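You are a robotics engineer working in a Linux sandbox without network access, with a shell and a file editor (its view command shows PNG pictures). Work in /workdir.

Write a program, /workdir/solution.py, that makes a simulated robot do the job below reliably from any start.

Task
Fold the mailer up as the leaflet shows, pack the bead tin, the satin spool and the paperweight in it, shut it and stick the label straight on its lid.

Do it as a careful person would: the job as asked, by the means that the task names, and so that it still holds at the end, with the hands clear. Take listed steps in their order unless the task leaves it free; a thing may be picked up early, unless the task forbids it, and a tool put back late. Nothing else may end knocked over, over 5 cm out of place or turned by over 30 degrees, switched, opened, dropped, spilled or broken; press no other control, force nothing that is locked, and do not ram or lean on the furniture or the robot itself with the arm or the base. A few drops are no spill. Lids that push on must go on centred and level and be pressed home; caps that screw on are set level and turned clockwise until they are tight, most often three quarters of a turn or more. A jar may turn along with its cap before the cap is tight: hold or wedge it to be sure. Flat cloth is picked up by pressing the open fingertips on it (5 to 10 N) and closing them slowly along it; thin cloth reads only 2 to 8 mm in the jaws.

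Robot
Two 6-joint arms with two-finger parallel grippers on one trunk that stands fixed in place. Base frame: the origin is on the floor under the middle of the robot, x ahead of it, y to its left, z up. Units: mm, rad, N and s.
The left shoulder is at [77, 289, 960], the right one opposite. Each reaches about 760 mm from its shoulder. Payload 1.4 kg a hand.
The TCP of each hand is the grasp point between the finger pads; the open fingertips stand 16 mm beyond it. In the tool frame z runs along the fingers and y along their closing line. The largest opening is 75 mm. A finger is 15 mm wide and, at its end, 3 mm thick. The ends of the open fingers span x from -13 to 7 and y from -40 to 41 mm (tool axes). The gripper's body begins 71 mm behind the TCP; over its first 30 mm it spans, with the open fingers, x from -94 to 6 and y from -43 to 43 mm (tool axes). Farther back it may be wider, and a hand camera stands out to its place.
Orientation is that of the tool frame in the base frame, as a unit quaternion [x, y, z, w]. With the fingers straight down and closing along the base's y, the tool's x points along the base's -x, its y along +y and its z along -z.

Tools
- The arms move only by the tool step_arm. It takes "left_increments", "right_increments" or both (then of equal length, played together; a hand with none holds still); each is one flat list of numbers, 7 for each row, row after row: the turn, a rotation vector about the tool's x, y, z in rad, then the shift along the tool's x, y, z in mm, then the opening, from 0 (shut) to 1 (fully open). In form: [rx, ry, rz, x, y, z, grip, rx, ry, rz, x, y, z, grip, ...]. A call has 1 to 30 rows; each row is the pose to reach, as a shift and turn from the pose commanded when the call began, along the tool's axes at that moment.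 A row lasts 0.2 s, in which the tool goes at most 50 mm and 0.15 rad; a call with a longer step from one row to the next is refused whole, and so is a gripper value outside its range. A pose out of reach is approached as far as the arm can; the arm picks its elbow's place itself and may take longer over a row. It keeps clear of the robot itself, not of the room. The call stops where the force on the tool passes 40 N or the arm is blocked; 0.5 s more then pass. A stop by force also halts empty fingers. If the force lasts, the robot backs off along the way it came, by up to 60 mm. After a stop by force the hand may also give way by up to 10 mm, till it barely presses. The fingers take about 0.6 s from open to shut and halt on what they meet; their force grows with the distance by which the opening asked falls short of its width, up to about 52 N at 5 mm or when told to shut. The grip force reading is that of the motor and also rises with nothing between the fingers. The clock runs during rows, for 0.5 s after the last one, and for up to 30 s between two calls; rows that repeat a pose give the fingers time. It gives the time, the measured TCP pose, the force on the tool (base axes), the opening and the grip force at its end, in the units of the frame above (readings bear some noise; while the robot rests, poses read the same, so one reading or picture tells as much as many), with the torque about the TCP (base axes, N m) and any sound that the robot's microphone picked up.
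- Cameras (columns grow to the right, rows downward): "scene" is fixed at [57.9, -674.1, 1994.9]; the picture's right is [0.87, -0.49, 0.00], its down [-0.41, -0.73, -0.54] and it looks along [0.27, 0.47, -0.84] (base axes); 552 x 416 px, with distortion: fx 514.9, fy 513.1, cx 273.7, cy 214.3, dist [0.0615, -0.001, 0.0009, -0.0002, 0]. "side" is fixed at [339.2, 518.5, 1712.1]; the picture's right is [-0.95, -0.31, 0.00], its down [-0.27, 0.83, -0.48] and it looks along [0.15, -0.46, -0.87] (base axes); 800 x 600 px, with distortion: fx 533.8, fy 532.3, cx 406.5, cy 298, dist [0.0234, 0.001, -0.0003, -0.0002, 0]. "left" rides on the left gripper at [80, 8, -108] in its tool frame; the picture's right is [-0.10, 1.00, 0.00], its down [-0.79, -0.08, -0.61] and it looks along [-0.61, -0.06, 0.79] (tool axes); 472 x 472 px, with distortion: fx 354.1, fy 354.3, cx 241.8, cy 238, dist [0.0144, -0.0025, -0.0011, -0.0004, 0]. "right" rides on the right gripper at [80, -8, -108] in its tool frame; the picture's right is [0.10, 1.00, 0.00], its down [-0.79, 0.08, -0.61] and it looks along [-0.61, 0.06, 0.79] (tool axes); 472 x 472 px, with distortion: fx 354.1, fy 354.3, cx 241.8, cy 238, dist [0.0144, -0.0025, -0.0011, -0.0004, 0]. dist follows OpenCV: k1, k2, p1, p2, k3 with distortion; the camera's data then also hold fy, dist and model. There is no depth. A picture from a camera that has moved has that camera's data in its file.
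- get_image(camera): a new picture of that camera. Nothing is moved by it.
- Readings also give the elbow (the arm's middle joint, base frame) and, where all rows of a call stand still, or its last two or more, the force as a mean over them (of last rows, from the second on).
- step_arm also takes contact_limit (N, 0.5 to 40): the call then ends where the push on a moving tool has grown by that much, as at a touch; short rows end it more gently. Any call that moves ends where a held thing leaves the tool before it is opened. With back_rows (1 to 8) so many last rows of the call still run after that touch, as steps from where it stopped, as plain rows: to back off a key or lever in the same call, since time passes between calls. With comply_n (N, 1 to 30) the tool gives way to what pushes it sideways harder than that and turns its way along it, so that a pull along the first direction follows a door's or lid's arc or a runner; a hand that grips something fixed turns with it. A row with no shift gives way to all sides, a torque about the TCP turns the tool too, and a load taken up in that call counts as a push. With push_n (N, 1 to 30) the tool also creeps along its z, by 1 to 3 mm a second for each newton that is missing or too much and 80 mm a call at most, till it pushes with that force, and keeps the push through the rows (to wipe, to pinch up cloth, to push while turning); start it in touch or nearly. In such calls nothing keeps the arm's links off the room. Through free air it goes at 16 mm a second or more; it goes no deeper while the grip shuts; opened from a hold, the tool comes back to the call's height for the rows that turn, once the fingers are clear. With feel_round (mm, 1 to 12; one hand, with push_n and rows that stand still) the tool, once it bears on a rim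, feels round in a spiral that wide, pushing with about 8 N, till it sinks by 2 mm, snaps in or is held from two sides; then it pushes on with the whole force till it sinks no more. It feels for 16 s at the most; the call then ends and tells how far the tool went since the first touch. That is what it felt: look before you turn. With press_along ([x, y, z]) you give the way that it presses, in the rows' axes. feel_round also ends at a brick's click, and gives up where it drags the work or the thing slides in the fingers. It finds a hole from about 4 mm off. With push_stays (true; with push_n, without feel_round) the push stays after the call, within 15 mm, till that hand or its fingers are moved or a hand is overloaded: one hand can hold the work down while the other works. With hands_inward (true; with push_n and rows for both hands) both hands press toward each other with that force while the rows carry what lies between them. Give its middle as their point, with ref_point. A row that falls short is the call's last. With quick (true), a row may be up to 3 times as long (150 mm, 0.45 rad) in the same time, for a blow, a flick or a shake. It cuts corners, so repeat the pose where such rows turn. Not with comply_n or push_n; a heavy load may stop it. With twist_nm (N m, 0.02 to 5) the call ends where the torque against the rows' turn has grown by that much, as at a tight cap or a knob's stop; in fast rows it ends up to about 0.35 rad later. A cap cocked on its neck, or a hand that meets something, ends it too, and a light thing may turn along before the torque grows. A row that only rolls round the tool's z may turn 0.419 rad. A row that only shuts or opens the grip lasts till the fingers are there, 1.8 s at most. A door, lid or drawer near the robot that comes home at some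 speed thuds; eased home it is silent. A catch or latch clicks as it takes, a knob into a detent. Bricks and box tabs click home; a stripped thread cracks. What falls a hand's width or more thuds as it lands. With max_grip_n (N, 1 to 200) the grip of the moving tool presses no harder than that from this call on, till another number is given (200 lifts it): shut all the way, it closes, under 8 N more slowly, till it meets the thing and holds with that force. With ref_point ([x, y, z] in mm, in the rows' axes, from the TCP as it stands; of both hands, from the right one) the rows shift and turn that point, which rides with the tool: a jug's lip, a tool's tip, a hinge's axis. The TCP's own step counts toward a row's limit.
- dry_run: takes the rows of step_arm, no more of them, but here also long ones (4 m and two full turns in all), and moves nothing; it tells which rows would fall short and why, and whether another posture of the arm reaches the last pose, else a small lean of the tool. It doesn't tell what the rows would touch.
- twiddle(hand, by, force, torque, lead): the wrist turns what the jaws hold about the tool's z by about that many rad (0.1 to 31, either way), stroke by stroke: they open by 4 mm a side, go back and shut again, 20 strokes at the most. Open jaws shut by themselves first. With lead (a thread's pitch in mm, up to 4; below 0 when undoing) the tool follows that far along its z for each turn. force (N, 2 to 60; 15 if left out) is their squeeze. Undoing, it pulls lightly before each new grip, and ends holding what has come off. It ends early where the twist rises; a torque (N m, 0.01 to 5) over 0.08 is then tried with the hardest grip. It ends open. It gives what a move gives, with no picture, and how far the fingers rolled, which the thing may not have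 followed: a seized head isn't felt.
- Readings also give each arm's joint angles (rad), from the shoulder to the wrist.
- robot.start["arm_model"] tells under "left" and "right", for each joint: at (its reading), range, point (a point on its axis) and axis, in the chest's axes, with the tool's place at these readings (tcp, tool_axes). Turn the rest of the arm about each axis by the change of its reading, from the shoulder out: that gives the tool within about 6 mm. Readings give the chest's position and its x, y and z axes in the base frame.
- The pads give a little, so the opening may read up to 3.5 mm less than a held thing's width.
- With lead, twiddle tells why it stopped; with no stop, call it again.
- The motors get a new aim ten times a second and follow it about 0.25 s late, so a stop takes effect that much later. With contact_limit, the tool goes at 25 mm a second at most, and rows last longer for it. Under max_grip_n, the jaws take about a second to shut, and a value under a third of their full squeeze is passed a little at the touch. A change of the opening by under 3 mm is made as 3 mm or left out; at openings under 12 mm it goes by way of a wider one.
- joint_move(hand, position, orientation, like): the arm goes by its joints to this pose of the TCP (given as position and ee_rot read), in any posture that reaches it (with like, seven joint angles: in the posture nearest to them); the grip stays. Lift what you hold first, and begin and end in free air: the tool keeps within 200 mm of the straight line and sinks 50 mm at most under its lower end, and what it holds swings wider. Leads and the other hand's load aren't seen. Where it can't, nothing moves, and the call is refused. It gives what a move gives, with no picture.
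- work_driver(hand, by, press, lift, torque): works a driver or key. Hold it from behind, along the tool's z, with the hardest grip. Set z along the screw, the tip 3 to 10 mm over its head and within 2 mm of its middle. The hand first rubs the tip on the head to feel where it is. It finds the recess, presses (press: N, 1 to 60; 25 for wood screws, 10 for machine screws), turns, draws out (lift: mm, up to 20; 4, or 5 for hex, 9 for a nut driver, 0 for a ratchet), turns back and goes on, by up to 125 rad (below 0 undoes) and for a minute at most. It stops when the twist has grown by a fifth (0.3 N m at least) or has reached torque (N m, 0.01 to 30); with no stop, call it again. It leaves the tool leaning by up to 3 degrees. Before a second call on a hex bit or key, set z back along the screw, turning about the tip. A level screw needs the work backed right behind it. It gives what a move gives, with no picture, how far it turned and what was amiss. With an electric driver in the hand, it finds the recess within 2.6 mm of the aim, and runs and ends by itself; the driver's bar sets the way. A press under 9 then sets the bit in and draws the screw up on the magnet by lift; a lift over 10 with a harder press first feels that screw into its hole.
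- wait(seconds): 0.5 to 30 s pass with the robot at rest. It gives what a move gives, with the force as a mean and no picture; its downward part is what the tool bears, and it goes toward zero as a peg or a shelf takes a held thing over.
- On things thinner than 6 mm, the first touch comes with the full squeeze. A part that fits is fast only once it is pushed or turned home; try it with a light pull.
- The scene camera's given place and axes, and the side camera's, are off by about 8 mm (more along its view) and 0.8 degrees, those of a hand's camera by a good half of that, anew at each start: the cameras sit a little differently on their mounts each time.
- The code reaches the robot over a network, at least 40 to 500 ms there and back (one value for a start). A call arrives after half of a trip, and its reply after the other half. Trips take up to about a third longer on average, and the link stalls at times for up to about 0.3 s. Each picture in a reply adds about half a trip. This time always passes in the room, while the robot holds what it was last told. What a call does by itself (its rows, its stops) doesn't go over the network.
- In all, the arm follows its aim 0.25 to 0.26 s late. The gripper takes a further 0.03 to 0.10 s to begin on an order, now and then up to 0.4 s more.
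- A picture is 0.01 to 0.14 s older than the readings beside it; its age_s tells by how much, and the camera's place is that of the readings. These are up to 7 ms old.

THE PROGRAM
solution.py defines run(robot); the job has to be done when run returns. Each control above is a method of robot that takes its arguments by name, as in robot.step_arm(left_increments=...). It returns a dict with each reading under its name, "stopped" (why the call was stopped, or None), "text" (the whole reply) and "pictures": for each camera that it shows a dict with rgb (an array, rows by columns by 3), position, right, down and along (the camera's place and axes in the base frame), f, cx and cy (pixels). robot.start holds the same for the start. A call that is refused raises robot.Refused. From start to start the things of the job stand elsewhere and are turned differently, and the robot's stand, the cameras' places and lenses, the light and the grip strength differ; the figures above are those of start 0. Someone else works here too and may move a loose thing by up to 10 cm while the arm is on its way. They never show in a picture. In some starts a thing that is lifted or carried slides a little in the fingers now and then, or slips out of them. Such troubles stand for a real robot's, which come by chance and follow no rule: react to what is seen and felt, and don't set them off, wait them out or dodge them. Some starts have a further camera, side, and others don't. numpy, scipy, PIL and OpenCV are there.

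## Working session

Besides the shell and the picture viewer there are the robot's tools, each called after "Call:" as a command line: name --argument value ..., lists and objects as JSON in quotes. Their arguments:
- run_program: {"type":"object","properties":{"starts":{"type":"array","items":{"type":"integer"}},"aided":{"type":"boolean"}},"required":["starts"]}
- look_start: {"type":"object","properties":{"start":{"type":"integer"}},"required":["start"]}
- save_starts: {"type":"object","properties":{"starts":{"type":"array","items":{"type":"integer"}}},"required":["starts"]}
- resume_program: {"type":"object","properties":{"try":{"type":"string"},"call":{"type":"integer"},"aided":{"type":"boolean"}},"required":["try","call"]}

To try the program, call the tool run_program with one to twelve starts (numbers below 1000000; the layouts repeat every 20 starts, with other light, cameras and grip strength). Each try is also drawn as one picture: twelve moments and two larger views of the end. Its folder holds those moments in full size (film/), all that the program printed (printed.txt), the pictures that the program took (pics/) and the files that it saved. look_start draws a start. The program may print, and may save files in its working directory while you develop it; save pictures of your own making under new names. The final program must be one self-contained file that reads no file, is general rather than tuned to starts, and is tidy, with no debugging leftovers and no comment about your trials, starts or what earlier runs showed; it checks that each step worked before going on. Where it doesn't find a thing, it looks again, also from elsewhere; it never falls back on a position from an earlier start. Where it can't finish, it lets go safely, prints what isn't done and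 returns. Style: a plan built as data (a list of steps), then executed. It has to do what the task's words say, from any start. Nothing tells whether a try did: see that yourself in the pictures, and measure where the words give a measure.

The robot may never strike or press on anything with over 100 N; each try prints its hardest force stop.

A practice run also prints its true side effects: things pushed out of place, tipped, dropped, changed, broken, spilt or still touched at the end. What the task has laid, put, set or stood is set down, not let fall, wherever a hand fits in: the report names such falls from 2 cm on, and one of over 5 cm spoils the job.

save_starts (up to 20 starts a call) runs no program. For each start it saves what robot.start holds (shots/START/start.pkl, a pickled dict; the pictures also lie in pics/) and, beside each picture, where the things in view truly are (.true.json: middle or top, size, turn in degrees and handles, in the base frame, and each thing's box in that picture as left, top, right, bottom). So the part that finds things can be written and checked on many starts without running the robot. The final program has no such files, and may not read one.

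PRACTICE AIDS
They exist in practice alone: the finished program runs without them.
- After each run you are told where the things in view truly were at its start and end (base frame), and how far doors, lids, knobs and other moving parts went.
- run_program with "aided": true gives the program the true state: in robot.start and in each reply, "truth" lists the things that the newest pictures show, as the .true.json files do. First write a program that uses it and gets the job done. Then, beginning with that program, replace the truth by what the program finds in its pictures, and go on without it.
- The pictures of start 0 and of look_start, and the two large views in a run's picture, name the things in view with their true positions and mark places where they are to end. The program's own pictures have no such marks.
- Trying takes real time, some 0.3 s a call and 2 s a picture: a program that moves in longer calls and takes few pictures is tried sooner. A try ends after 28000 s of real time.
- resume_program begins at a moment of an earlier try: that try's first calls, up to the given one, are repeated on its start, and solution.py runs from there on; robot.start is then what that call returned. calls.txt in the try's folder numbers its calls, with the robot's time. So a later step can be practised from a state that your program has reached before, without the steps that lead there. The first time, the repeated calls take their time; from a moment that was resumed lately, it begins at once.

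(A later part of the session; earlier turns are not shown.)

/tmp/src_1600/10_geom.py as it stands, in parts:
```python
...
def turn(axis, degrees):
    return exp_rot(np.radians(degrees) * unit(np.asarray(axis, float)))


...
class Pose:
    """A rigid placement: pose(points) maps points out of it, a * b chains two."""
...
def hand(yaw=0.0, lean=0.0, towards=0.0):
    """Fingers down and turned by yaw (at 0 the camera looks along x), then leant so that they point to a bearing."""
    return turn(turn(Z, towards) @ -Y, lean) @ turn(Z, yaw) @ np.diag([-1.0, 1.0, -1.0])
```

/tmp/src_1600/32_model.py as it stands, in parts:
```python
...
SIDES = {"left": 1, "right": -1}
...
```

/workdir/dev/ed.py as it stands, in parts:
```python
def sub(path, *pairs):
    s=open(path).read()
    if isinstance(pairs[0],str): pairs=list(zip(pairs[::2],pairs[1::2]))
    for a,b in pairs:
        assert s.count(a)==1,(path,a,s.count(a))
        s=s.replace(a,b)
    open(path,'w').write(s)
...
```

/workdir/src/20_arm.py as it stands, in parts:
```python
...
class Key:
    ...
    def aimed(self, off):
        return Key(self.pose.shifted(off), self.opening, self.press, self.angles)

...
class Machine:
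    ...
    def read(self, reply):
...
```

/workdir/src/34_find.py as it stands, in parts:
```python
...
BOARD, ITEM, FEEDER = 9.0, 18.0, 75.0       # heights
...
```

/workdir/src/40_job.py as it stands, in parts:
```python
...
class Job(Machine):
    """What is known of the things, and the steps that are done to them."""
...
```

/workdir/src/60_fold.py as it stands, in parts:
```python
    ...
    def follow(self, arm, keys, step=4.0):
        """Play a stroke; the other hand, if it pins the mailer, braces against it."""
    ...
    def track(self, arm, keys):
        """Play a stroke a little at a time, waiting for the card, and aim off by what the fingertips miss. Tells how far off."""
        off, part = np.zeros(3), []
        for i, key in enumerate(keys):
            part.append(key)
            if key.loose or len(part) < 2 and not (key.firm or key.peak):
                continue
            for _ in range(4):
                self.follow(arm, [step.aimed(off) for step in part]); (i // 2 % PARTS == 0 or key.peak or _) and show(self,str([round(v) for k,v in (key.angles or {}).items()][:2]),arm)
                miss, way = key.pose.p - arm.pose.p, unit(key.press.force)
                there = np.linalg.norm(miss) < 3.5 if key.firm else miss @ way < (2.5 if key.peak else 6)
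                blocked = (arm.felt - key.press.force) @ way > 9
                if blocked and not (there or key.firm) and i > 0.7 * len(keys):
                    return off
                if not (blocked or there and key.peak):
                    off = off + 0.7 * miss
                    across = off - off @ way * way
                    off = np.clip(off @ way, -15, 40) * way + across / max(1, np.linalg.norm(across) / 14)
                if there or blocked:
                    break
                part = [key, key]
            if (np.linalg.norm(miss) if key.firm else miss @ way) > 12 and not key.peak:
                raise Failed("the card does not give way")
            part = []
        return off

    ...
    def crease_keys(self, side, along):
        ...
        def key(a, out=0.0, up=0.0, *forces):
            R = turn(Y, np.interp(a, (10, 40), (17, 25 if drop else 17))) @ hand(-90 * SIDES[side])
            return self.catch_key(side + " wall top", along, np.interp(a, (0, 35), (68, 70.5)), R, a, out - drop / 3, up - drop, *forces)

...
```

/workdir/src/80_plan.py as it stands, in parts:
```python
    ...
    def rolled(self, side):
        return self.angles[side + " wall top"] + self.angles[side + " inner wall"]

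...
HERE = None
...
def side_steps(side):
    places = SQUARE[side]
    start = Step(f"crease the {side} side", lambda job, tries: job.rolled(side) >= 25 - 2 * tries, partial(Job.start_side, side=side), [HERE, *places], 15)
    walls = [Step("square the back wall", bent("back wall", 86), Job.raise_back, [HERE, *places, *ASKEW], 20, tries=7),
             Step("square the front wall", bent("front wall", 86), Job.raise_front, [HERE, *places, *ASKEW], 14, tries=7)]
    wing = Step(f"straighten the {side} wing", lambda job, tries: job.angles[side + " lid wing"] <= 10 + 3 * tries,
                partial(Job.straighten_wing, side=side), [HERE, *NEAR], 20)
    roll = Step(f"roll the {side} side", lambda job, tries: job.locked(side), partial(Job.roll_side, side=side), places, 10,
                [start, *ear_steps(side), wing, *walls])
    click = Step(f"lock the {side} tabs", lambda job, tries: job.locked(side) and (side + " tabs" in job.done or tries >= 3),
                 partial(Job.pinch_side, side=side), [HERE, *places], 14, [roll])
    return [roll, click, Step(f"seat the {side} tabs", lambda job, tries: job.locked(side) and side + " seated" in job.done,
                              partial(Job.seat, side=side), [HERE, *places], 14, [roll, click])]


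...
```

```bash
cd /workdir && cat src/45_look.py src/55_shift.py
```

```text
    # ------------------------------------------------------------ looking

    def rest_pose(self, arm):
        """Where a hand waits, and its camera sees the whole mailer from its own side, from as far off as its reach allows."""
        y = 40 * round(self.box.p[1] / 40)
        if (arm.name, y) not in self.rests:
            poses, costs, target = [], [], vec(385, y, TABLE + 50)
            for bearing, rise, distance, roll in product(range(110, 146, 5), range(38, 51, 3), range(380, 501, 15), (-10, 0, 10)):
                ray = -turn(Z, arm.side * bearing) @ vec(cosd(rise), 0, sind(rise))
                R = turn(ray, roll) @ hand(arm.side * bearing + 180, 64 - rise, arm.side * bearing + 180)
                poses.append(Pose(target - distance * ray - R @ arm.true_mount().p, R))
                costs.append(((bearing - 120) / 10) ** 2 + ((rise - 46) / 4) ** 2 + (roll / 12) ** 2 - distance / 20)
            self.rests[arm.name, y] = poses[np.argmin(np.where(arm.posture(poses)[1] > 0.1, costs, np.inf))]
        return self.rests[arm.name, y]

    def resting(self, arm):
        return np.linalg.norm(arm.goal.p - self.rest_pose(arm).p) < 12

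    def view(self, name):
        """A picture with its camera's true place."""
        camera, arm = self.picture(name), getattr(self, name, None)
        camera.pose = arm.pose * arm.true_mount() if arm else self.fixed.get(name, camera.pose)
        hide_robot(camera, self.arms)
        if self.woods.get(name) is None:
            self.woods[name] = camera.wood(80)
        if self.woods[name] is None:
            camera.free[:] = 0
        else:
            camera.balance(self.woods[name])
        return camera

    def views(self):
        for arm in self.arms:
            if not self.resting(arm):
                self.leave(arm)
        self.settle()
        return [self.view(name) for name in ("left", "right", *self.fixed)]

    def aside(self, arm, wide):
        return arm.sweep(Pose((300, arm.side * wide, 960), hand(arm.side * 10)), OPENING)

    def find_blank(self):
        """Take the hands aside, and find the flat blank and, by it, the fixed cameras."""
        names, self.fixed = [name for name in self.robot.start["pictures"] if name not in ("left", "right")], {}
        for wide in (430, 520, 330):
            self.play({arm: self.aside(arm, wide) for arm in self.arms})
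            cameras = [self.view(name) for name in names]
            half = [point for cut in CUTS for point in cut]
            score, self.box = spot(cameras, "mailer", TABLE, np.array(half + [(x, -y) for x, y in half[::-1]]), range(-60, 61, 2), 20,
                                   lambda grid: grid[..., 0] > 150)
            for name, camera in zip(names, cameras):
                share, placed, _ = place_camera(camera, self.box, [np.zeros(6)], (14, 8, 5, 3), (0.015, 8))
                LOG(' blank', name, round(score, 2), round(share, 2), self.box.p, round(self.box.yaw))
                if share > 0.4:
                    self.fixed[name] = placed.pose
            if self.fixed:
                return cameras
        raise Failed("the mailer is not to be seen")

    def view_poses(self, arm, count):
        """Joint readings from which a hand sees the blank well, as unlike each other as its reach allows."""
        rng = np.random.default_rng(0)
        poses = []
        for _ in range(600):
            R = hand(rng.uniform(-110, 110)) @ turn(Y, rng.uniform(-5, 35)) @ turn(X, rng.uniform(-25, 25))
            target = self.box((rng.uniform(-20, 90), rng.uniform(-60, 60), 0))
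            pose = Pose(target - R @ (unit(vec(-0.4, 0, 0.92)) * rng.uniform(230, 300) + vec(80, 0, -124)), R)
            if pose.p[2] > 835 and pose.p[0] > 270 and self.box.inv()(pose.p)[0] < 150:
                poses.append(pose)
        q, room = arm.posture(poses)
        q = q[room > 0.12]
        scaled = q * vec(2, 2, 1.5, 2, 2, 1)
        chosen = [int(np.argmin(np.abs(q[:, 5]) + np.abs(q[:, 4] - 1.57)))]
        while len(chosen) < min(count, len(q)):
            chosen.append(int(np.linalg.norm(scaled[:, None] - scaled[chosen], axis=2).min(axis=1).argmax()))
        return q[sorted(chosen, key=lambda i: q[i, 5])]

    def calibrate(self, arm):
        """Look at the blank from many postures, last from the hand's place of rest, and fit the arm's errors to that."""
        views, seeds = [], [vec(a, b, 0, 0, 0, 0) for a in (0, -2, 2) for b in (0, -2, 2)]
        arm.errors = ARM_PRIOR[0].copy()
        for q in [*self.view_poses(arm, 9), None]:
            self.play({arm: arm.sweep(self.rest_pose(arm)) if q is None else arm.sweep_joints(q)})
            self.settle()
            camera = self.picture(arm.name).at(arm.pose * arm.true_mount())
            share, placed, edges = place_camera(camera, self.box, seeds, (30 if len(views) < 3 else 14, 14, 8, 5, 4))
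            if share > 0.62:
                views.append((arm.q, arm.drift, placed, edges))
                fit_arm(arm, views, self.box)
        misfit = fit_arm(arm, views, self.box, finger_ends([v[2] for v in views], arm.true_mount())) if len(views) > 5 else np.inf
        LOG(arm.name, len(views), round(misfit, 2), (arm.errors - ARM_PRIOR[0]) / ARM_PRIOR[1])
        if misfit > 2.5:
            raise Failed(f"the {arm.name} hand's pictures of the blank do not fit together")

    def on_table(self, grid):
        return (self.edge.inv()(grid)[..., 0] > 10) & (self.things["leaflet"].distance(grid) > 10) & (grid[..., 0] < self.things["leaflet"].pose.p[0] + 40)

    def survey(self, cameras):
        """Find the table's edge and what stands round the mailer."""
        blank = self.box(FLAT_EDGES[0])[:, 0]
        self.edge = spot(cameras, "table", TABLE, np.array([(30, 260), (0, 260), (0, -260), (30, -260)]), range(-12, 13, 2), 30,
                         lambda grid: (np.abs(grid[..., 0] - blank.min() + 35) < 50) & (np.abs(grid[..., 1] - self.box.p[1]) < 40))[1]
        foot = spot(cameras, "leaflet", TABLE, np.array([(60, 205), (0, 205), (0, -205), (60, -205)]), range(-20, 21, 2), 30,
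                    lambda grid: (grid[..., 0] > blank.max()) & (np.abs(grid[..., 1] - self.box.p[1]) < 130))[1]
        self.things = {"leaflet": Slab(foot * Pose(R=turn(Y, -66)), [(-20, 260), (340, 260), (340, -260), (-20, -260)], -100, 4)}
        self.find_items(cameras)
        row = np.array([self.items[name].p for name in ITEMS])
        along = np.linalg.svd(row - row.mean(axis=0))[2][0]
        self.things["board"] = block(flat(*row.mean(axis=0)[:2], np.degrees(np.arctan2(along[1], along[0]))), 133, 63, BOARD + 1)
        self.find_feeder(cameras)
        LOG(' survey edge', self.edge.p, round(self.edge.yaw), 'foot', foot.p, round(foot.yaw), 'board', self.things["board"].pose.p, round(self.things["board"].pose.yaw))

    def find_item(self, cameras, name, near, within, least):
        score, pose = spot(cameras, name, TABLE + 22, closed(26 * np.array(ROUND)), [0], 14,
                           lambda grid: self.on_table(grid) & (np.linalg.norm((grid - near)[..., :2], axis=2) < within))
        LOG('  item', name, round(score, 2), solid_error(name, pose))
        if score > least:
            self.note_item(name, pose)
        return score > least

    def find_items(self, cameras):
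        """Find each thing to pack: near the others, or else wherever the right hand reaches."""
        self.items = {}
        for name in ITEMS:
            places = [(pose.p, 240) for pose in self.items.values()] + [(self.right.points[0], 650)]
            if not any(self.find_item(cameras, name, near, within, 0.08) for near, within in places):
                raise Failed(f"the {name} is not to be seen")

    def overlook(self, arm, point):
        """A picture that a hand takes from above a point."""
        Rs = [hand(yaw) @ turn(Y, lean) for lean in (0, 10, -10, 20, -20) for yaw in (0, 25, -25, 50, -50)]
        poses = [Pose(point - R @ (arm.true_mount().p + distance * unit(vec(-0.34, 0, 0.94))), R) for distance in (270, 330) for R in Rs]
        self.travel(arm, self.best_key([(arm, Key(pose, OPENING), i / 20) for i, pose in enumerate(poses)], [], None)[2].pose, OPENING)
        self.settle()
        return self.view(arm.name)

    def seek_item(self, wanted):
        """Look for a thing from above, where it was and then round about, and note where its neighbours are by now."""
        near = self.items[wanted].p
        self.make_way(self.right)
        for offset in ROUND_ABOUT:
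            camera = self.overlook(self.right, near + offset)
            if wanted in [name for name in ITEMS if name not in self.done and self.find_item([camera], name, self.items[name].p, 220, 0.12)]:
                return
        raise Failed(f"the {wanted} is not to be seen")

    def note_item(self, name, pose):
        on_board = "board" not in self.things or self.things["board"].distance(vec(*pose.p[:2], TABLE)) < 0
        self.items[name] = flat(*pose.p[:2], pose.yaw, TABLE + ITEM + BOARD * on_board)
        self.things[name] = Slab(flat(*pose.p[:2], 0), 29 * np.array(ROUND[::3]), -50, ITEM + BOARD)

    def find_feeder(self, cameras):
        square = 62 * np.array([(1, 1), (1, -1), (-1, -1), (-1, 1)])
        score, feeder = spot(cameras, "feeder", TABLE + FEEDER / 2, closed(square), range(-45, 45, 10), 20,
                             lambda grid: self.on_table(grid) & (self.edge.inv()(grid)[..., 0] > 50))
        LOG('  feeder', round(score, 2), feeder.p)
        self.things["feeder"] = block(flat(*feeder.p[:2], feeder.yaw), 80, 80, FEEDER + 1)
        self.see_label(flat(feeder.p[0] - 25, feeder.p[1], 0, TABLE + FEEDER))

    def see_label(self, near):
        """Look for the label from above, where it should be and then round about."""
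        for offset in ROUND_ABOUT:
            with suppress(Failed):
                self.items["label"] = find_solid(self.overlook(self.left, near.p + offset), "label", LABEL, 0, near, range(-60, 61, 5))
                self.things["feeder"] = block(self.items["label"] * Pose((39, 0, -FEEDER)), 62, 62, FEEDER + 1)
                return
        raise Failed("the label is not to be seen")

    def set_up(self):
        def measure():
            cameras = self.find_blank()
            for arm in self.arms:
                self.calibrate(arm)
                if arm is self.left:
                    self.play({arm: self.aside(arm, 480)})
            self.play({self.left: self.left.sweep(self.rest_pose(self.left))})
            for name, camera in zip([name for name in self.robot.start["pictures"] if name not in ("left", "right")], cameras):
                camera.pose = self.fixed.get(name, camera.pose)
            self.survey(cameras + self.views())
            self.done.add("set up")

        return 0, measure

    def backdrop(self, camera):
        """Where a picture shows the leaflet, or what lies beyond the table's edge."""
        grid = camera.on_level(np.mgrid[:camera.lit.shape[0]:8, :camera.lit.shape[1]:8][::-1].reshape(2, -1).T, TABLE)
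        return cv2.resize(np.uint8(~self.on_table(grid)).reshape(-(-camera.lit.shape[0] // 8), -1), camera.lit.shape[::-1])

    def estimate(self, cameras):
        """See where the mailer is and how its creases stand, starting from what should have become of it."""
        sights, box, angles = [Sight(camera, self.backdrop(camera)) for camera in cameras], self.box, self.angles
        if "floor" in self.stirred:
            box = seek_place(sights, box, angles, 16)
        angles = seek_angles(sights, box, angles, self.stirred | {"back wall"}, 2)
        for _ in range(3):
            box, angles = refine(sights, seek_place(sights, box, angles, 8), angles)
            angles, before = seek_angles(sights, box, angles, HINGES, 8), angles
            if angles == before:
                break
        self.box, self.angles = box, {**angles, "floor": 0.0}
        for side in (side for side in SIDES if angles[side + " outer wall"] > 80):
            self.angles.update({name: 90.0 for name in HINGES if side in name and ("wall" in name or "ear" in name and angles[name] > 45)})

    def look(self):
        self.cameras = self.views()
        self.estimate(self.cameras)
        self.stirred = set()

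    def best_key(self, options, touching, other_rows=[]):
        """Of these (arm, key, cost), the one with most room at the key and on the way to it: (cost, arm, key)."""
        best = (np.inf,)
        for arm in self.arms:
            mine = [(key, cost) for a, key, cost in options if a is arm]
            if mine:
                rows, joints = self.key_rows(arm, [key.backed(up) for up in (0, 45) for key, _ in mine])
                room = np.min([100 * joints, *self.room(arm, rows, None, touching, other_rows).values()], axis=0).reshape(2, -1).min(axis=0)
                costs = 18 - np.minimum(room, 18) + [cost for _, cost in mine]
                best = min(best, (costs.min(), arm, mine[costs.argmin()][0]), key=lambda b: b[0])
        LOG('  best_key', round(best[0], 1), best[1].name, (self.box.inv() * best[2].pose).p, (self.box.inv() * best[2].pose).R.T.ravel())
        return best

    def reach(self, arm, key):
        """Bring the fingertips to a key along the fingers, having made up for what they miss by just before it."""
        self.make_way(arm)
        self.travel(arm, key.backed(45).pose, key.opening)
        self.move(arm, key.backed(10).pose, key.backed(10).pose, step=10)
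        key = key.aimed(key.backed(10).pose.p - arm.pose.p)
        self.move(arm, key.pose, key.pose, step=4)
        return key

    # ------------------------------------------------------------ shifting the mailer

    def free_place(self, x, y, yaw):
        """The pose nearest to this one to which the mailer can be slid with room round it, and stays on the table."""
        poses = panel_poses(Pose(), self.angles)
        points = np.vstack([poses[name](np.c_[rim + (np.roll(rim, 1, axis=0) - rim) * t, np.zeros(len(rim))])
                            for name in PANELS for rim in [np.array(PANELS[name][3])] for t in (0, 0.33, 0.67)])
        places = [flat(x + dx, v, yaw) for dx in range(-70, 51, 10) for v in range(-120, 261, 10)]
        moved = np.array([[self.box.towards(place, t)(points) for t in (0, 0.3, 0.6, 1)] for place in places])
        gaps = np.min([thing.distance(moved).min(axis=2) for thing in self.things.values()], axis=0)
        costs = [((place.p[0] - x) / 14) ** 2 + ((place.p[1] - y) / 50) ** 2 + max(0, 66 - self.edge.inv()(place.p)[0]) ** 2 / 10 for place in places]
        costs += np.maximum(0, 28 - gaps[:, 3]) ** 2 / 20 + np.maximum(0, np.minimum(gaps[:, 0], 8) - gaps.min(axis=1)) ** 2
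        return places[np.argmin(costs)]

    def shift(self, target):
        """Slide the mailer to a place, in the way that leaves more room, if there is one. A way that has failed counts as tighter."""
        flaps = max(abs(self.angles[side + " outer wall"]) + abs(self.rolled(side)) for side in SIDES)
        ways = [way for way, possible in ((self.slide, flaps < 20), (self.drag, self.angles["front wall"] > 60)) if possible]
        cost, action, way = min([(cost + 8 * self.tries[way.__name__], action, way) for way in ways for cost, action in [way(target)]],
                                key=lambda option: option[0], default=(np.inf, None, None))
        LOG(' shift', target.p[:2], round(target.yaw), way and way.__name__, round(min(cost, 999)))
        if cost > 40:
            return False
        self.stirred = {"floor"}
        self.tries[way.__name__] += 1
        action()
        self.box = target
        self.look()
        if self.near(target):
            self.tries[way.__name__] = 0
        return True

    def slide(self, target):
        """Slide the mailer over the table, with two fingertips on each of its side flaps."""
        def go():
            for arm, grip in keys.items():
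                self.pin(arm, Key(start * grip, PINS[1]), 6)
            count = 2 + int(max(np.linalg.norm((target * grip).p - (start * grip).p) for grip in keys.values()) / 4)
            ways = {arm: [start.towards(target, t) * grip for t in np.linspace(0, 1, count)] for arm, grip in keys.items()}
            self.play({arm: arm.line(Press(2.5 * unit(way[-1].p - way[0].p) - 6 * Z), *way, way[-1]) for arm, way in ways.items()})
            for _ in range(3):
                lags = {arm: ((target * grip).p - arm.pose.p) * vec(1, 1, 0) for arm, grip in keys.items()}
                if np.linalg.norm(list(lags.values()), axis=1).max() > 3:
                    self.play({arm: arm.line(*[arm.goal.shifted(lag)] * 2, step=4) for arm, lag in lags.items()})
            self.play({arm: arm.line(Press(-6 * Z), *[Pose((*arm.pose.p[:2], arm.goal.p[2]), arm.goal.R)] * 2, step=5) for arm in self.arms})
            self.box = target
            for arm in self.arms:
                self.unpin(arm, Key(arm.goal, PINS[1]))
                self.leave(arm)

        start, keys, cost = self.box, {}, 0
        for arm in self.arms:
            grips = [Pose((0, arm.side * y, CARD + 6 * abs(R[2, 0])), R) for y in (115, 135, 180, 200) for yaw in range(-120, 121, 15)
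                     for R in (hand(yaw) @ turn(Y, lean) for lean in (0, 15, -15, 30))]
            rooms = []
            for self.box in (target, start):
                rows, joints = self.key_rows(arm, [Key(self.box * grip, PINS[1]).backed(up) for up in (0, 45) for grip in grips])
                rooms += [joints * 100, *self.room(arm, rows, touching=[n for n in PANELS if "wall" in n and arm.name in n], other_rows=[]).values()]
                centres, radii = arm_balls(arm, rows)
                rooms.append((arm.side * self.box.inv()(centres)[..., 1] - radii)[:, :-8].min(axis=1) - 10)
            room = np.minimum(np.reshape(rooms, (-1, len(grips))).min(axis=0), 20)
            best = np.argmax(room - [10 * grip.R[2, 2] + 0.02 * abs(grip.p[1]) for grip in grips])
            keys[arm], cost = grips[best], max(cost, 18 - room[best])
        return cost, go

    def drag(self, target):
        """Slide the mailer by its front wall or, once it is shut, with two fingertips on its lid."""
        def go():
            at = self.reach(arm, key).pose
            end = target * start.inv() * at
            self.move(arm, Press(-5 * Z) if shut else 0.0, *[at] * 5); show(self, 'pinched', arm)
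            self.move(arm, end, end, end, step=6, swing=2); show(self, 'dragged', arm)
            self.box = target
            end = Pose((*arm.pose.p[:2], end.p[2]), end.R)
            self.move(arm, Press(), key.opening, *[end] * 3, end.shifted(-45 * end.R[:, 2]), step=10)
            self.leave(arm)

        start, shut, options = self.box, self.angles["lid"] > 75, []
        touching = ["lid" if shut else "front wall"]
        for arm in self.arms:
            on_lid = [Key(start * Pose((0, 0, WALL + 6 * abs(R[2, 0])), R), PINS[0]) for yaw in range(-90, 91, 30) for R in (hand(yaw), hand(yaw) @ turn(Y, -15))]
            keys, self.box = on_lid if shut else [key for key, _ in self.pinches(arm, "front wall")], target
            rows, joints = self.key_rows(arm, [Key(target * start.inv() * key.pose, key.opening) for key in keys])
            later, self.box = np.min([100 * joints, *self.room(arm, rows, None, touching, []).values()], axis=0), start
            options += [(arm, key, 10 * (1 + key.pose.R[2, 2]) + 2 * max(0, 10 - room)) for key, room in zip(keys, later)]
        cost, arm, key = self.best_key(options, touching)
        return cost, go
```

```bash
cd /workdir && cat src/70_pack.py src/75_lid.py src/78_label.py; cat dev/ed.py; cat dev/e1.py
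```

```text
    # ------------------------------------------------------------ packing

    def grasp_key(self, name):
        """The Key in which the right hand takes a thing by its sides, leaning so that it will fit into the mailer."""
        item = self.items[name]
        keys = [(self.right, Key(Pose(item.p - 12 * Z, hand(yaw) @ STOOP), OPENING), abs(yaw - 90 - self.box.yaw) / 60)
                for yaw in wrap(item.yaw + np.arange(0, 360, 90 if name == "paperweight" else 15))]
        return self.best_key(keys, [name, "board"])[2]

    def see_item(self, name, near):
        self.settle()
        return find_solid(self.view("right"), name, ITEMS[name], ITEM, near, range(-45, 45, 10) if name == "paperweight" else [0])

    def pick(self, name):
        """Go over a thing, and look till it is where the hand is headed for. Then lift it."""
        arm = self.right
        for _ in range(4):
            before = self.items[name]
            self.travel(arm, self.grasp_key(name).backed(60).pose, OPENING)
            self.note_item(name, self.see_item(name, before))
            if np.linalg.norm(self.items[name].p - before.p) < 10 and abs(wrap(self.items[name].yaw - before.yaw, 90)) < 15:
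                break
        key = self.reach(arm, self.grasp_key(name)); show(self, 'at', arm)
        self.move(arm, 0.0, *[key.pose] * 7, max_grip_n=20); show(self, 'grip', arm)
        if not 42 < arm.opening < 54:
            raise Failed(f"the fingers have not got the {name} squarely")
        arm.load = 28.0
        del self.things[name]
        self.move(arm, key.pose.shifted(70 * Z), step=12); show(self, 'up', arm)

    def in_mailer(self, points):
        return np.all(np.abs(self.box.inv()(points)[..., :2]) < (HALF_X, HALF_Y), axis=-1)

    def set_down(self, name, place, rim, over):
        """Lower what the right hand holds into the mailer till it rests, and let go. If it slips, it lies under the hand."""
        arm, near = self.right, place.shifted(12 * Z)
        try:
            self.travel(arm, over)
            self.move(arm, rim, near, near, step=8); show(self, 'over', arm)
            down = place.shifted(near.p - arm.pose.p)
            self.move(arm, down, down.shifted(-3 * Z), down.shifted(-3 * Z), step=3); show(self, 'down', arm)
        finally:
            arm.load, self.items[name] = 0.0, flat(*arm.pose.p[:2], 0, TABLE + ITEM)
        self.move(arm, arm.opening + 9, *[arm.goal] * 3, down.shifted(rim.p - place.p), over, OPENING, over, over, step=10, max_grip_n=200); show(self, 'out', arm)

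    def pack(self, name, y, layer):
        """Take a thing from the board, set it down in the mailer, and look that it is there."""
        def put():
            self.seek_item(name)
            if self.in_mailer(self.items[name].p):
                self.things.pop(name, None)
                self.travel(arm, over, OPENING)
            else:
                self.pick(name)
                self.set_down(name, place, rim, over)
            self.settle()
            score, _ = spot([self.view(arm.name)], name, place.p[2] + 12, closed(26 * np.array(ROUND)), [0], 10, self.in_mailer); LOG('  packed', name, round(score, 2), solid_error(name, _)); items_in_box(self)
            if score > 0.08 or self.tries["pack the " + name] >= 2:
                self.done.add(name)

        arm, place = self.right, self.box * Pose((-2, y, CARD + ITEM * layer + 6), hand(90) @ STOOP)
        rim, over = place.shifted((64 - ITEM * layer) * Z), place.shifted(self.box.R @ vec(-10, 0, 82 - ITEM * layer))
        room = self.rate(arm, [Key(pose, 56) for pose in (place, place.towards(rim, 0.5), rim, over)], ["floor"])
        LOG('  place', room)
        return 16 - min(16, room[0]), put

    # ------------------------------------------------------------ shutting

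    def fold_tuck(self):
        places = [(arm, "tuck", (267, arm.side * y)) for arm in self.arms for y in (0, 25)]
        return self.push(places, "tuck", 158, "lid", ((24, 1), (24, -1), (0, 0)), dwell=2, down=3)

    def fold_wing(self, side):
        """Push at the wing's foot, where that does not tip the lid."""
        s, wing = 1 if side == "left" else -1, side + " lid wing"
        places = [(getattr(self, side), wing, (x, s * y)) for x, y in ((150, 114), (156, 119))]
        return self.push(places, wing, 171, "front wall", ((24, 1), (24, -1), (0, 0)), lambda a, load: {"lid": self.angles["lid"] + load * np.interp(a, (20, 100, 150), (6, 0, -2))}, dwell=1 if self.angles[wing] < 60 else 8, down=6)

    def straighten_wing(self, side):
        """A wing that has been bent before its time is in the way of the side's flap."""
        wing = side + " lid wing"
        places = [(getattr(self, side), wing, (x, SIDES[side] * y)) for x, y in ((150, 114), (165, 122), (185, 122))]
        return self.push(places, wing, -22, "lid", ((24, 1), (24, -1), (0, 0)), down=3)

    def shut_keys(self, y, yaw, first_lean):
        """Take the fold between lid and tuck flap in the open jaws, swing it down so that the flap passes inside the front
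        wall, and then press the lid home with the rear finger."""
        low, bent, tucked, keys = self.angles["lid"], self.angles["tuck"], 117, []
        lids = [low] * 5 + [*np.linspace(low, max(low, 50), 2 + int(max(0, 50 - low) / 7))[1:], 56, 62, 68]
        tucks = [*np.linspace(bent - 14, tucked - 6, 5), *[tucked] * (len(lids) - 5)]
        states = [(lid, tuck, np.interp(lid, (0, 60), (first_lean, 36)), 0) for lid, tuck in zip(lids, tucks)]
        states += [(68, 105, 25, 4), (68, 105, 14, 11), (68, 105, 5, 20), (70, 104, 0, 28), (74, 102, 0, 28), (78, 100, 0, 28), (84, 95, 0, 28), (90, 90, 0, 28), (92, 90, 0, 28)]
        for lid, tuck, lean, wider in states:
            poses = panel_poses(self.box, {**self.angles, "lid": lid, "tuck": tuck})
            R = self.box.R @ turn(Y, -lean) @ hand(yaw)
            back, on_lid, on_tuck = R[:, 1] * np.sign(R[:, 1] @ self.box.R[:, 0]), poses["lid"].R[:, 2], poses["tuck"].R[:, 2]
            if not wider:
                front = poses["tuck"]((221.5 + 36, y, 0))
                opening = max((front - poses["lid"].p) @ on_lid / -(back @ on_lid), (poses["lid"]((222.5, y, 0)) - front) @ back)
                opening += np.interp(tuck, (bent - 14, tucked - 6), (8, 0))
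                rear, grasp = front + opening * back, (poses["lid"].inv()(front + opening * back), opening)
                bending = max(0, tuck - bent) / (peak_for(bent) - bent) * strength("tuck") / 36
                force = bending * on_tuck + np.interp(lid - low, (0, 10), (0, strength("lid") / (grasp[0][0] - 117))) * on_lid
            else:
                rear, opening = poses["lid"](grasp[0]), min(72, grasp[1] + wider)
                force = np.interp(lid, (68, 84, 92), (3, 4, 9)) * on_lid
            keys.append(Key(Pose(rear - opening / 2 * back, R), opening, Press(force), {"lid": lid, "tuck": tuck}))
            keys[-1].firm = not wider and lid in (50, 68)
        keys[-3].peak = True
        return [keys[0].backed(25)] + keys + [keys[-1].backed(5), keys[-1].backed(50)]

    def shut(self):
        def close():
            self.stirred = {"lid", "tuck", "left lid wing", "right lid wing"}
            self.make_way(arm)
            self.travel(arm, keys[0].pose, keys[0].opening)
            off = self.track(arm, keys[1:-4])
            self.follow(arm, [key.aimed(off) for key in keys[-4:-2] + keys[-3:-2] * 4]); show(self, 'pressed', arm)
            self.follow(arm, keys[-2:], step=7); show(self, 'off')
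            self.angles.update(lid=90, tuck=90)
            self.leave(arm)

        options = [(arm, self.shut_keys(y * arm.side, yaw, lean)) for lean in (-4, 4, 12) for arm in self.arms for y in (0, 15) for yaw in (-90, 90)]
        costs = [16 - min(16, self.rate(arm, keys, ["lid", "tuck"])[0]) for arm, keys in options]
        LOG('  shut', np.round(costs))
        arm, keys = options[int(np.argmin(costs))]
        return min(costs), close

    def press_lid(self):
        """Press the lid's front edge down till the fingertips are level with the rim."""
        def press():
            self.stirred = {"lid"}
            self.pin(arm, key, 12)
            self.move(arm, *[key.pose] * 5); show(self, 'pressed', arm)
            if arm.pose.p[2] < key.pose.p[2] + 6:
                self.angles.update(lid=90, tuck=90)
                self.done.add("lid")
            self.unpin(arm, key)

        cost, arm, key = self.dab_key(-32, self.arms)
        return cost, press

    # ------------------------------------------------------------ labelling

    def label_key(self):
        """How well, and in what Key, the left hand can take the label by its free end and lay it on the lid."""
        arm, lid = self.left, self.box * Pose((0, 0, WALL + CARD))
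        grips = [Pose((-15 - 13 * cosd(pitch), 0, 13 * sind(pitch)), turn(Y, pitch - 90) @ hand(yaw) @ turn(Y, spin))
                 for pitch in (20, 27, 34, 41, 48) for yaw in (-90, 90) for spin in range(-60, 61, 15)]
        rows, joints = self.key_rows(arm, [Key(lid * grip.shifted(d), 0) for d in ((-40, 0, 12), (0, 0, 0), (12, 0, 45), (12, 0, 85)) for grip in grips])
        later = np.min([100 * joints, *self.room(arm, rows, touching=LID_PANELS).values()], axis=0).reshape(4, -1).min(axis=0)
        later = np.minimum(later, 100 * arm.posture([self.items["label"] * grip.shifted((20, 0, 85)) for grip in grips])[1])
        options = [(arm, Key(self.items["label"] * grip, 56), -12 * grip.R[2, 2] + 8 * abs(grip.R[1, 2]) + 2 * max(0, 8 - room)) for grip, room in zip(grips, later)]
        return self.best_key(options, ["feeder"])[::2]

    def peel(self):
        """Pinch the label's free end and lift it off its feeder. Tells where the fingertips hold it."""
        self.see_label(self.items["label"])
        arm, label, key = self.left, self.items["label"], self.label_key()[1]
        grip = label.inv() * key.pose
        key = self.reach(arm, key); show(self, 'at', arm); zoom(self, 'at', label.p)
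        self.move(arm, 0.0, *[key.pose] * 6); show(self, 'shut', arm); zoom(self, 'shut', label.p)
        LOG('  held', label.inv()(arm.pose.p), grip.p, grip.R[:, 2])
        self.move(arm, key.pose.shifted(label.R @ vec(8, 0, 40)), key.pose.shifted(label.R @ vec(20, 0, 85)), step=4); show(self, 'up', arm); zoom(self, 'up', label.p)
        return grip

    def dab_key(self, x, arms):
        """How well, by which hand and in what Key two fingertips can best bear on the lid."""
        keys = [(arm, Key(self.box * Pose((x, 0, WALL + CARD + 6 * abs(R[2, 0])), R), 30), 5 * (1 + R[2, 2]) + abs(yaw) / 30)
                for arm in arms for yaw in (-90, -45, 0, 45, 90) for lean in (0, 15, -15, 30, -30) for R in [hand(yaw) @ turn(Y, lean)]]
        return self.best_key(keys, ["lid"], None if len(arms) == 1 else [])

    def lay(self, grip):
        """Set the label's far end on the lid, let the rest down after it, and hold it there while the left hand lets go."""
        def at(a, up=0):
            return self.box * grip.shifted((60 - 60 * cosd(a), 0, WALL + CARD + up + 60 * sind(a)))

        arm, slope = self.left, np.degrees(np.arccos(abs(grip.R[2, 1]))) + 7
        arm.load = 55.0
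        self.travel(arm, at(slope, 45))
        arm.load = 0.0
        self.move(arm, *[at(slope, 12)] * 2, step=5); show(self, 'over', arm); zoom(self, 'over', self.box((0, 0, 65)))
        off = at(slope, 12).p - arm.pose.p
        self.move(arm, *[at(a).shifted(off) for a in (*np.linspace(slope, 0, 5), 0)], step=3); show(self, 'lay', arm); zoom(self, 'lay', self.box((0, 0, 65)), 110, 'right', *self.fixed)
        pin = self.dab_key(18, [self.right])[2]
        self.pin(self.right, pin, 8); show(self, 'pin', self.right); zoom(self, 'pin', self.box((0, 0, 65)))
        here = arm.goal
        self.move(arm, 14, *[here] * 4, *[here.shifted(self.box.R @ vec(-d, 0, 4 + d / 5)) for d in (15, 40)], step=3); show(self, 'out', arm); zoom(self, 'out', self.box((0, 0, 65)))
        self.leave(arm)
        self.unpin(self.right, pin)
        self.leave(self.right)

    def labelled(self):
        """Whether the last look showed the middle of the lid white, and no longer pink."""
        grid = self.box(np.array([[(x, y, WALL + CARD) for x in range(-30, 31, 5)] for y in range(-20, 21, 5)]))
        reds = np.concatenate([camera.sample(camera.tint[..., 0], grid)[camera.sample(camera.free, grid) > 0] for camera in self.cameras])
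        return np.median(reds) < 0.05

    def lay_label(self):
        return self.label_key()[0], lambda: self.lay(self.peel())

    def press_label(self):
        def dab():
            for x in (30, 0, -30):
                self.pin(arm, key.shifted(x * self.box.R[:, 0]), 10); show(self, 'dab', arm)
                self.unpin(arm, key)
            self.leave(arm); zoom(self, 'end', self.box((0, 0, 65)))
            self.done.add("label pressed")

        cost, arm, key = self.dab_key(0, self.arms)
        return cost, dab
def sub(path, *pairs):
    s=open(path).read()
    if isinstance(pairs[0],str): pairs=list(zip(pairs[::2],pairs[1::2]))
    for a,b in pairs:
        assert s.count(a)==1,(path,a,s.count(a))
        s=s.replace(a,b)
    open(path,'w').write(s)
def between(path,a,b,new):
    s=open(path).read(); i=s.index(a); k=s.index(b,i) if b else len(s); open(path,'w').write(s[:i]+new+s[k:])

def experiment(j):
    whole(j)
```

```bash
cd /workdir && export OMP_NUM_THREADS=1 OPENBLAS_NUM_THREADS=1 && python3 - <<'P'
exec(open('dev/ed.py').read())
sub('src/60_fold.py',
 "R = turn(Y, np.interp(a, (10, 40), (17, 25 if drop else 17))) @ hand(-90 * SIDES[side])",
 "R = turn(Y, np.interp(a, (10, 40), (17, 25) if drop else (10, 13))) @ hand(-90 * SIDES[side])",
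 "self.follow(arm, [step.aimed(off) for step in part]);", "self.follow(arm, [step.aimed(off) for step in part], 7 if part[0].loose else 4);")
sub('src/80_plan.py', "job.rolled(side) >= 25 - 2 * tries, partial(Job.start_side, side=side), [HERE, *places], 15)",
 "job.rolled(side) >= 25 - tries, partial(Job.start_side, side=side), [HERE, *places], 13, tries=8)")
sub('src/45_look.py', 'Pose((39, 0, -FEEDER)), 62, 62, FEEDER + 1)', 'Pose((39, 0, -FEEDER)), 64, 66, FEEDER + 1)')
P
grep -n "def block" -A4 src/*.py; ./build.sh dev/e1.py && (MD=/tmp/mock1 python3 dev/mock.py 14 > /tmp/m1.txt 2>&1 & MD=/tmp/mock2 python3 dev/mock.py 11 > /tmp/m2.txt 2>&1; wait); cat /tmp/m1.txt /tmp/m2.txt | tail; F=17 ./sum.sh /tmp/mock1 | cut -c1-2500;  F=17 ./sum.sh /tmp/mock2 | cut -c1-2500
```

```text
src/32_model.py:78:def block(pose, half_x, half_y, height):
src/32_model.py-79-    return Slab(pose, [(half_x, half_y), (half_x, -half_y), (-half_x, -half_y), (-half_x, half_y)], -50, height)
src/32_model.py-80-
src/32_model.py-81-
src/32_model.py-82-PLINTH = block(flat(-22, 0, 0), 200, 430, 128)      # the robot's own stand
END 28 tries 1459.2999999999995
mock 14 t 1459 cpu 140 ok
END 28 tries 1464.999999999999
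mock 11 t 1465 cpu 155 ok
== /tmp/mock1
seat left tabs@361 c1 > ; pack paperweight@370 c14 DR > ; pack satin spool@397 c18 > ; pack bead tin@414 c12 travel right 3 tuck 13 > ; fold tuck flap@431 c11 DR > tuck=86; fold left wing@463 c4 > Llidwg=93; fold right wing@484 c3 > Rlidwg=93; swing lid down@505 c2 DR > tuck=90 lid=90; press lid home@535 c0 > ; lay label on lid@542 c7 > ; press label on@561 c0 END cpu 138 > 
== /tmp/mock2
seat left tabs@361 c1 > ; pack paperweight@370 c14 DR > ; pack satin spool@398 c18 travel right 3 tuck 12 > ; pack bead tin@415 c12 travel right 3 tuck 13 > ; fold tuck flap@432 c11 DR > tuck=86; fold left wing@464 c4 > Llidwg=93; fold right wing@485 c3 > Rlidwg=93; swing lid down@506 c2 DR > tuck=90 lid=90; press lid home@536 c0 > ; lay label on lid@543 c10 > ; press label on@562 c0 END cpu 153 > 
```

Call:
run_program --starts '[72,73,74,75,76,77,78,79,80,81,82,83]' --aided true

```text
start 72: the program ran to its end; ended at 1670 s after 622 calls; force stops 0; side effects: none; picture: runs/102_start72/film.png
truly, at the start (base frame, mm): mailer middle [449.0, 78.0, 741.0], turned -121.0 degrees; bead tin middle [457.0, -239.0, 758.0], turned 65.0 degrees; mailer inside top [452.0, 76.0, 743.0], turned -121.0 degrees; satin spool middle [533.0, -285.0, 758.0], turned 65.0 degrees; paperweight middle [375.0, -207.0, 758.0], turned 71.0 degrees; label middle [375.0, 423.0, 815.0], turned -80.0 degrees; mailer front wall middle [376.0, 121.0, 741.0], turned to 0.0 degrees (shut 90.0, open 0.0); mailer right front ear middle [321.0, 27.0, 741.0], turned to -0.0 degrees (shut 90.0, open 0.0); mailer left front ear middle [432.0, 214.0, 741.0], turned to -0.0 degrees (shut 90.0, open 0.0); mailer right outer wall middle [388.0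, -26.0, 741.0], turned to -0.0 degrees (shut 90.0, open 0.0); mailer right wall top middle [370.0, -56.0, 741.0], turned to 0.0 degrees (shut 90.0, open 0.0); mailer left outer wall middle [510.0, 181.0, 741.0], turned to -0.0 degrees (shut 90.0, open 0.0); mailer right inner wall middle [353.0, -85.0, 741.0], turned to 0.0 degrees (shut 90.0, open 0.0); mailer left wall top middle [528.0, 211.0, 741.0], turned to 0.0 degrees (shut 90.0, open 0.0); mailer back wall middle [523.0, 34.0, 741.0], turned to -0.0 degrees (shut 90.0, open 0.0); mailer right back ear middle [466.0, -59.0, 741.0], turned to 0.0 degrees (shut 90.0, open 0.0)
truly, at the end (base frame, mm): mailer middle [426.0, 112.0, 741.0], turned -86.0 degrees; bead tin middle [457.0, -239.0, 758.0], turned 65.0 degrees; mailer inside top [430.0, 112.0, 743.0], turned -86.0 degrees; satin spool middle [533.0, -285.0, 758.0], turned 65.0 degrees; paperweight middle [375.0, -207.0, 758.0], turned 71.0 degrees; label middle [375.0, 423.0, 815.0], turned -80.0 degrees; mailer left lid wing middle [496.0, 218.0, 855.0], turned to -0.0 degrees (shut 90.0, open 0.0); mailer left front ear middle [387.0, 195.0, 773.0], turned to 88.5 degrees (shut 90.0, open 0.0); mailer tuck flap middle [519.0, 119.0, 933.0], turned to 0.2 degrees (shut 90.0, open 0.0); mailer left inner wall middle [412.0, 300.0, 742.0], turned to 0.4 degrees (shut 90.0, open 0.0); label feeder middle [412.0, 430.0, 777.0], turned -80.0 degrees; mailer right lid wing middle [511.0, 18.0, 855.0], turned to -0.6 degrees (shut 90.0, open 0.0); mailer left wall top middle [414.0, 266.0, 742.0], turned to -0.5 degrees (shut 90.0, open 0.0); mailer front wall middle [369.0, 108.0, 773.0], turned to 85.3 degrees (shut 90.0, open 0.0); mailer left back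 ear middle [456.0, 201.0, 776.0], turned to 86.8 degrees (shut 90.0, open 0.0); mailer left outer wall middle [417.0, 232.0, 742.0], turned to 0.1 degrees (shut 90.0, open 0.0)
truly, parts that move: mailer front wall turns from 90 (shut) to 0 (open) degrees: 0 at the start, 0 to 150 on the way, 85.3 at the end; mailer right front ear turns from 90 (shut) to 0 (open) degrees: -0 at the start, -34.6 to 154.9 on the way, 88.6 at the end; mailer left front ear turns from 90 (shut) to 0 (open) degrees: -0 at the start, -35.8 to 152.9 on the way, 88.5 at the end; mailer right outer wall turns from 90 (shut) to 0 (open) degrees: -0 at the start, -2.9 to 4.4 on the way, 0.3 at the end; mailer right wall top turns from 90 (shut) to 0 (open) degrees: 0 at the start, -0.6 to 9.7 on the way, -0.4 at the end; mailer left outer wall turns from 90 (shut) to 0 (open) degrees: -0 at the start, -0 to 1.3 on the way, 0.1 at the end; mailer right inner wall turns from 90 (shut) to 0 (open) degrees: 0 at the start, -0.6 to 9.4 on the way, -0.3 at the end; mailer left wall top turns from 90 (shut) to 0 (open) degrees: 0 at the start, -0.7 to 0.2 on the way, -0.5 at the end
crease the right side: the card's edge keeps slipping off the finger
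crease the right side: the card's edge keeps slipping off the finger
crease the right side: the card's edge keeps slipping off the finger
STOP could not crease the right side

start 73: the program ran to its end; ended at 2480 s after 998 calls; force stops 0; side effects: none; picture: runs/102_start73/film.png
truly, at the start (base frame, mm): mailer middle [462.0, 134.0, 741.0], turned -88.0 degrees; bead tin middle [476.0, -182.0, 758.0], turned -72.0 degrees; mailer inside top [466.0, 134.0, 743.0], turned -88.0 degrees; satin spool middle [390.0, -201.0, 758.0], turned -72.0 degrees; paperweight middle [558.0, -150.0, 758.0], turned -66.0 degrees; label middle [464.0, 478.0, 815.0], turned -119.0 degrees; mailer front wall middle [377.0, 131.0, 741.0], turned to 0.0 degrees (shut 90.0, open 0.0); mailer left front ear middle [375.0, 240.0, 741.0], turned to -0.0 degrees (shut 90.0, open 0.0); mailer right front ear middle [381.0, 23.0, 741.0], turned to -0.0 degrees (shut 90.0, open 0.0); mailer left outer wall middle [459.0, 254.0, 741.0], turned to -0.0 degrees (shut 90.0, open 0.0); mailer left wall top middle [458.0, 288.0, 741.0], turned to 0.0 degrees (shut 90.0, open 0.0); mailer right outer wall middle [466.0, 14.0, 741.0], turned to -0.0 degrees (shut 90.0, open 0.0); mailer left inner wall middle [457.0, 323.0, 741.0], turned to 0.0 degrees (shut 90.0, open 0.0); mailer right wall top middle [467.0, -21.0, 741.0], turned to 0.0 degrees (shut 90.0, open 0.0); mailer back wall middle [548.0, 136.0, 741.0], turned to -0.0 degrees (shut 90.0, open 0.0); mailer left back ear middle [543.0, 245.0, 741.0], turned to 0.0 degrees (shut 90.0, open 0.0)
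truly, at the end (base frame, mm): label middle [365.0, 106.0, 804.0], turned -115.0 degrees; mailer left wall top middle [395.0, 184.0, 805.0], turned to 89.3 degrees (shut 90.0, open 0.0); mailer left front ear middle [368.0, 197.0, 772.0], turned to 89.5 degrees (shut 90.0, open 0.0); mailer lid middle [359.0, 107.0, 802.0], turned to 91.4 degrees (shut 90.0, open 0.0); mailer front wall middle [310.0, 131.0, 773.0], turned to 89.3 degrees (shut 90.0, open 0.0); mailer tuck flap middle [312.0, 129.0, 772.0], turned to 88.2 degrees (shut 90.0, open 0.0); mailer left lid wing middle [392.0, 174.0, 779.0], turned to 95.3 degrees (shut 90.0, open 0.0); mailer right wall top middle [322.0, 30.0, 805.0], turned to 89.0 degrees (shut 90.0, open 0.0); mailer left inner wall middle [394.0, 181.0, 774.0], turned to 90.0 degrees (shut 90.0, open 0.0); mailer left outer wall middle [397.0, 187.0, 773.0], turned to 89.6 degrees (shut 90.0, open 0.0); mailer right outer wall middle [321.0, 27.0, 773.0], turned to 89.6 degrees (shut 90.0, open 0.0); mailer right lid wing middle [327.0, 37.0, 779.0], turned to 89.9 degrees (shut 90.0, open 0.0); mailer right inner wall middle [324.0, 34.0, 774.0], turned to 90.3 degrees (shut 90.0, open 0.0); mailer back wall middle [407.0, 85.0, 773.0], turned to 91.1 degrees (shut 90.0, open 0.0); label feeder middle [497.0, 460.0, 777.0], turned -119.0 degrees; order picking board middle [475.0, -177.0, 744.0], turned -72.0 degrees
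truly, parts that move: mailer front wall turns from 90 (shut) to 0 (open) degrees: 0 at the start, 0 to 149.8 on the way, 89.3 at the end; mailer left front ear turns from 90 (shut) to 0 (open) degrees: -0 at the start, -36.2 to 157.8 on the way, 89.5 at the end; mailer right front ear turns from 90 (shut) to 0 (open) degrees: -0 at the start, -35.4 to 156.3 on the way, 89.5 at the end; mailer left outer wall turns from 90 (shut) to 0 (open) degrees: -0 at the start, -0.1 to 90.4 on the way, 89.6 at the end; mailer left wall top turns from 90 (shut) to 0 (open) degrees: 0 at the start, -0.7 to 99.5 on the way, 89.3 at the end; mailer right outer wall turns from 90 (shut) to 0 (open) degrees: -0 at the start, -3.7 to 90.4 on the way, 89.6 at the end; mailer left inner wall turns from 90 (shut) to 0 (open) degrees: 0 at the start, -0.4 to 109.1 on the way, 90 at the end; mailer right wall top turns from 90 (shut) to 0 (open) degrees: 0 at the start, -0.3 to 99.4 on the way, 89 at the end
END 33 tries 2479.6

start 74: the program ran to its end; ended at 1844 s after 668 calls; force stops 0; side effects: none; picture: runs/102_start74/film.png
truly, at the start (base frame, mm): mailer middle [356.0, 108.0, 741.0], turned -88.0 degrees; bead tin middle [399.0, -214.0, 758.0], turned -74.0 degrees; mailer inside top [360.0, 108.0, 743.0], turned -88.0 degrees; satin spool middle [312.0, -230.0, 758.0], turned -74.0 degrees; paperweight middle [482.0, -185.0, 758.0], turned -68.0 degrees; label middle [371.0, 424.0, 815.0], turned -107.0 degrees; mailer left outer wall middle [352.0, 228.0, 741.0], turned to -0.0 degrees (shut 90.0, open 0.0); mailer left wall top middle [350.0, 263.0, 741.0], turned to 0.0 degrees (shut 90.0, open 0.0); mailer left front ear middle [268.0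, 213.0, 741.0], turned to -0.0 degrees (shut 90.0, open 0.0); mailer left back ear middle [436.0, 220.0, 741.0], turned to 0.0 degrees (shut 90.0, open 0.0); mailer front wall middle [271.0, 105.0, 741.0], turned to 0.0 degrees (shut 90.0, open 0.0); mailer back wall middle [442.0, 111.0, 741.0], turned to -0.0 degrees (shut 90.0, open 0.0); mailer left inner wall middle [349.0, 297.0, 741.0], turned to 0.0 degrees (shut 90.0, open 0.0); mailer left lid wing middle [522.0, 215.0, 741.0], turned to 0.0 degrees (shut 90.0, open 0.0); mailer lid middle [526.0, 115.0, 741.0], turned to -0.0 degrees (shut 90.0, open 0.0); mailer right outer wall middle [361.0, -12.0, 741.0], turned to -0.0 degrees (shut 90.0, open 0.0)
truly, at the end (base frame, mm): mailer middle [370.0, 104.0, 741.0], turned -88.0 degrees; bead tin middle [399.0, -214.0, 758.0], turned -74.0 degrees; mailer inside top [374.0, 104.0, 743.0], turned -88.0 degrees; satin spool middle [312.0, -230.0, 758.0], turned -74.0 degrees; paperweight middle [482.0, -185.0, 758.0], turned -68.0 degrees; label middle [371.0, 424.0, 815.0], turned -107.0 degrees; mailer left lid wing middle [449.0, 207.0, 854.0], turned to -0.0 degrees (shut 90.0, open 0.0); mailer left front ear middle [333.0, 188.0, 774.0], turned to 90.0 degrees (shut 90.0, open 0.0); mailer tuck flap middle [472.0, 108.0, 931.0], turned to 0.2 degrees (shut 90.0, open 0.0); mailer left back ear middle [406.0, 191.0, 777.0], turned to 89.3 degrees (shut 90.0, open 0.0); mailer left inner wall middle [364.0, 293.0, 742.0], turned to 0.1 degrees (shut 90.0, open 0.0); mailer left wall top middle [365.0, 259.0, 742.0], turned to -0.2 degrees (shut 90.0, open 0.0); mailer lid middle [453.0, 107.0, 853.0], turned to -0.2 degrees (shut 90.0, open 0.0); mailer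 left outer wall middle [366.0, 224.0, 742.0], turned to 0.0 degrees (shut 90.0, open 0.0); mailer front wall middle [313.0, 102.0, 772.0], turned to 82.7 degrees (shut 90.0, open 0.0); mailer right lid wing middle [456.0, 7.0, 854.0], turned to -0.5 degrees (shut 90.0, open 0.0)
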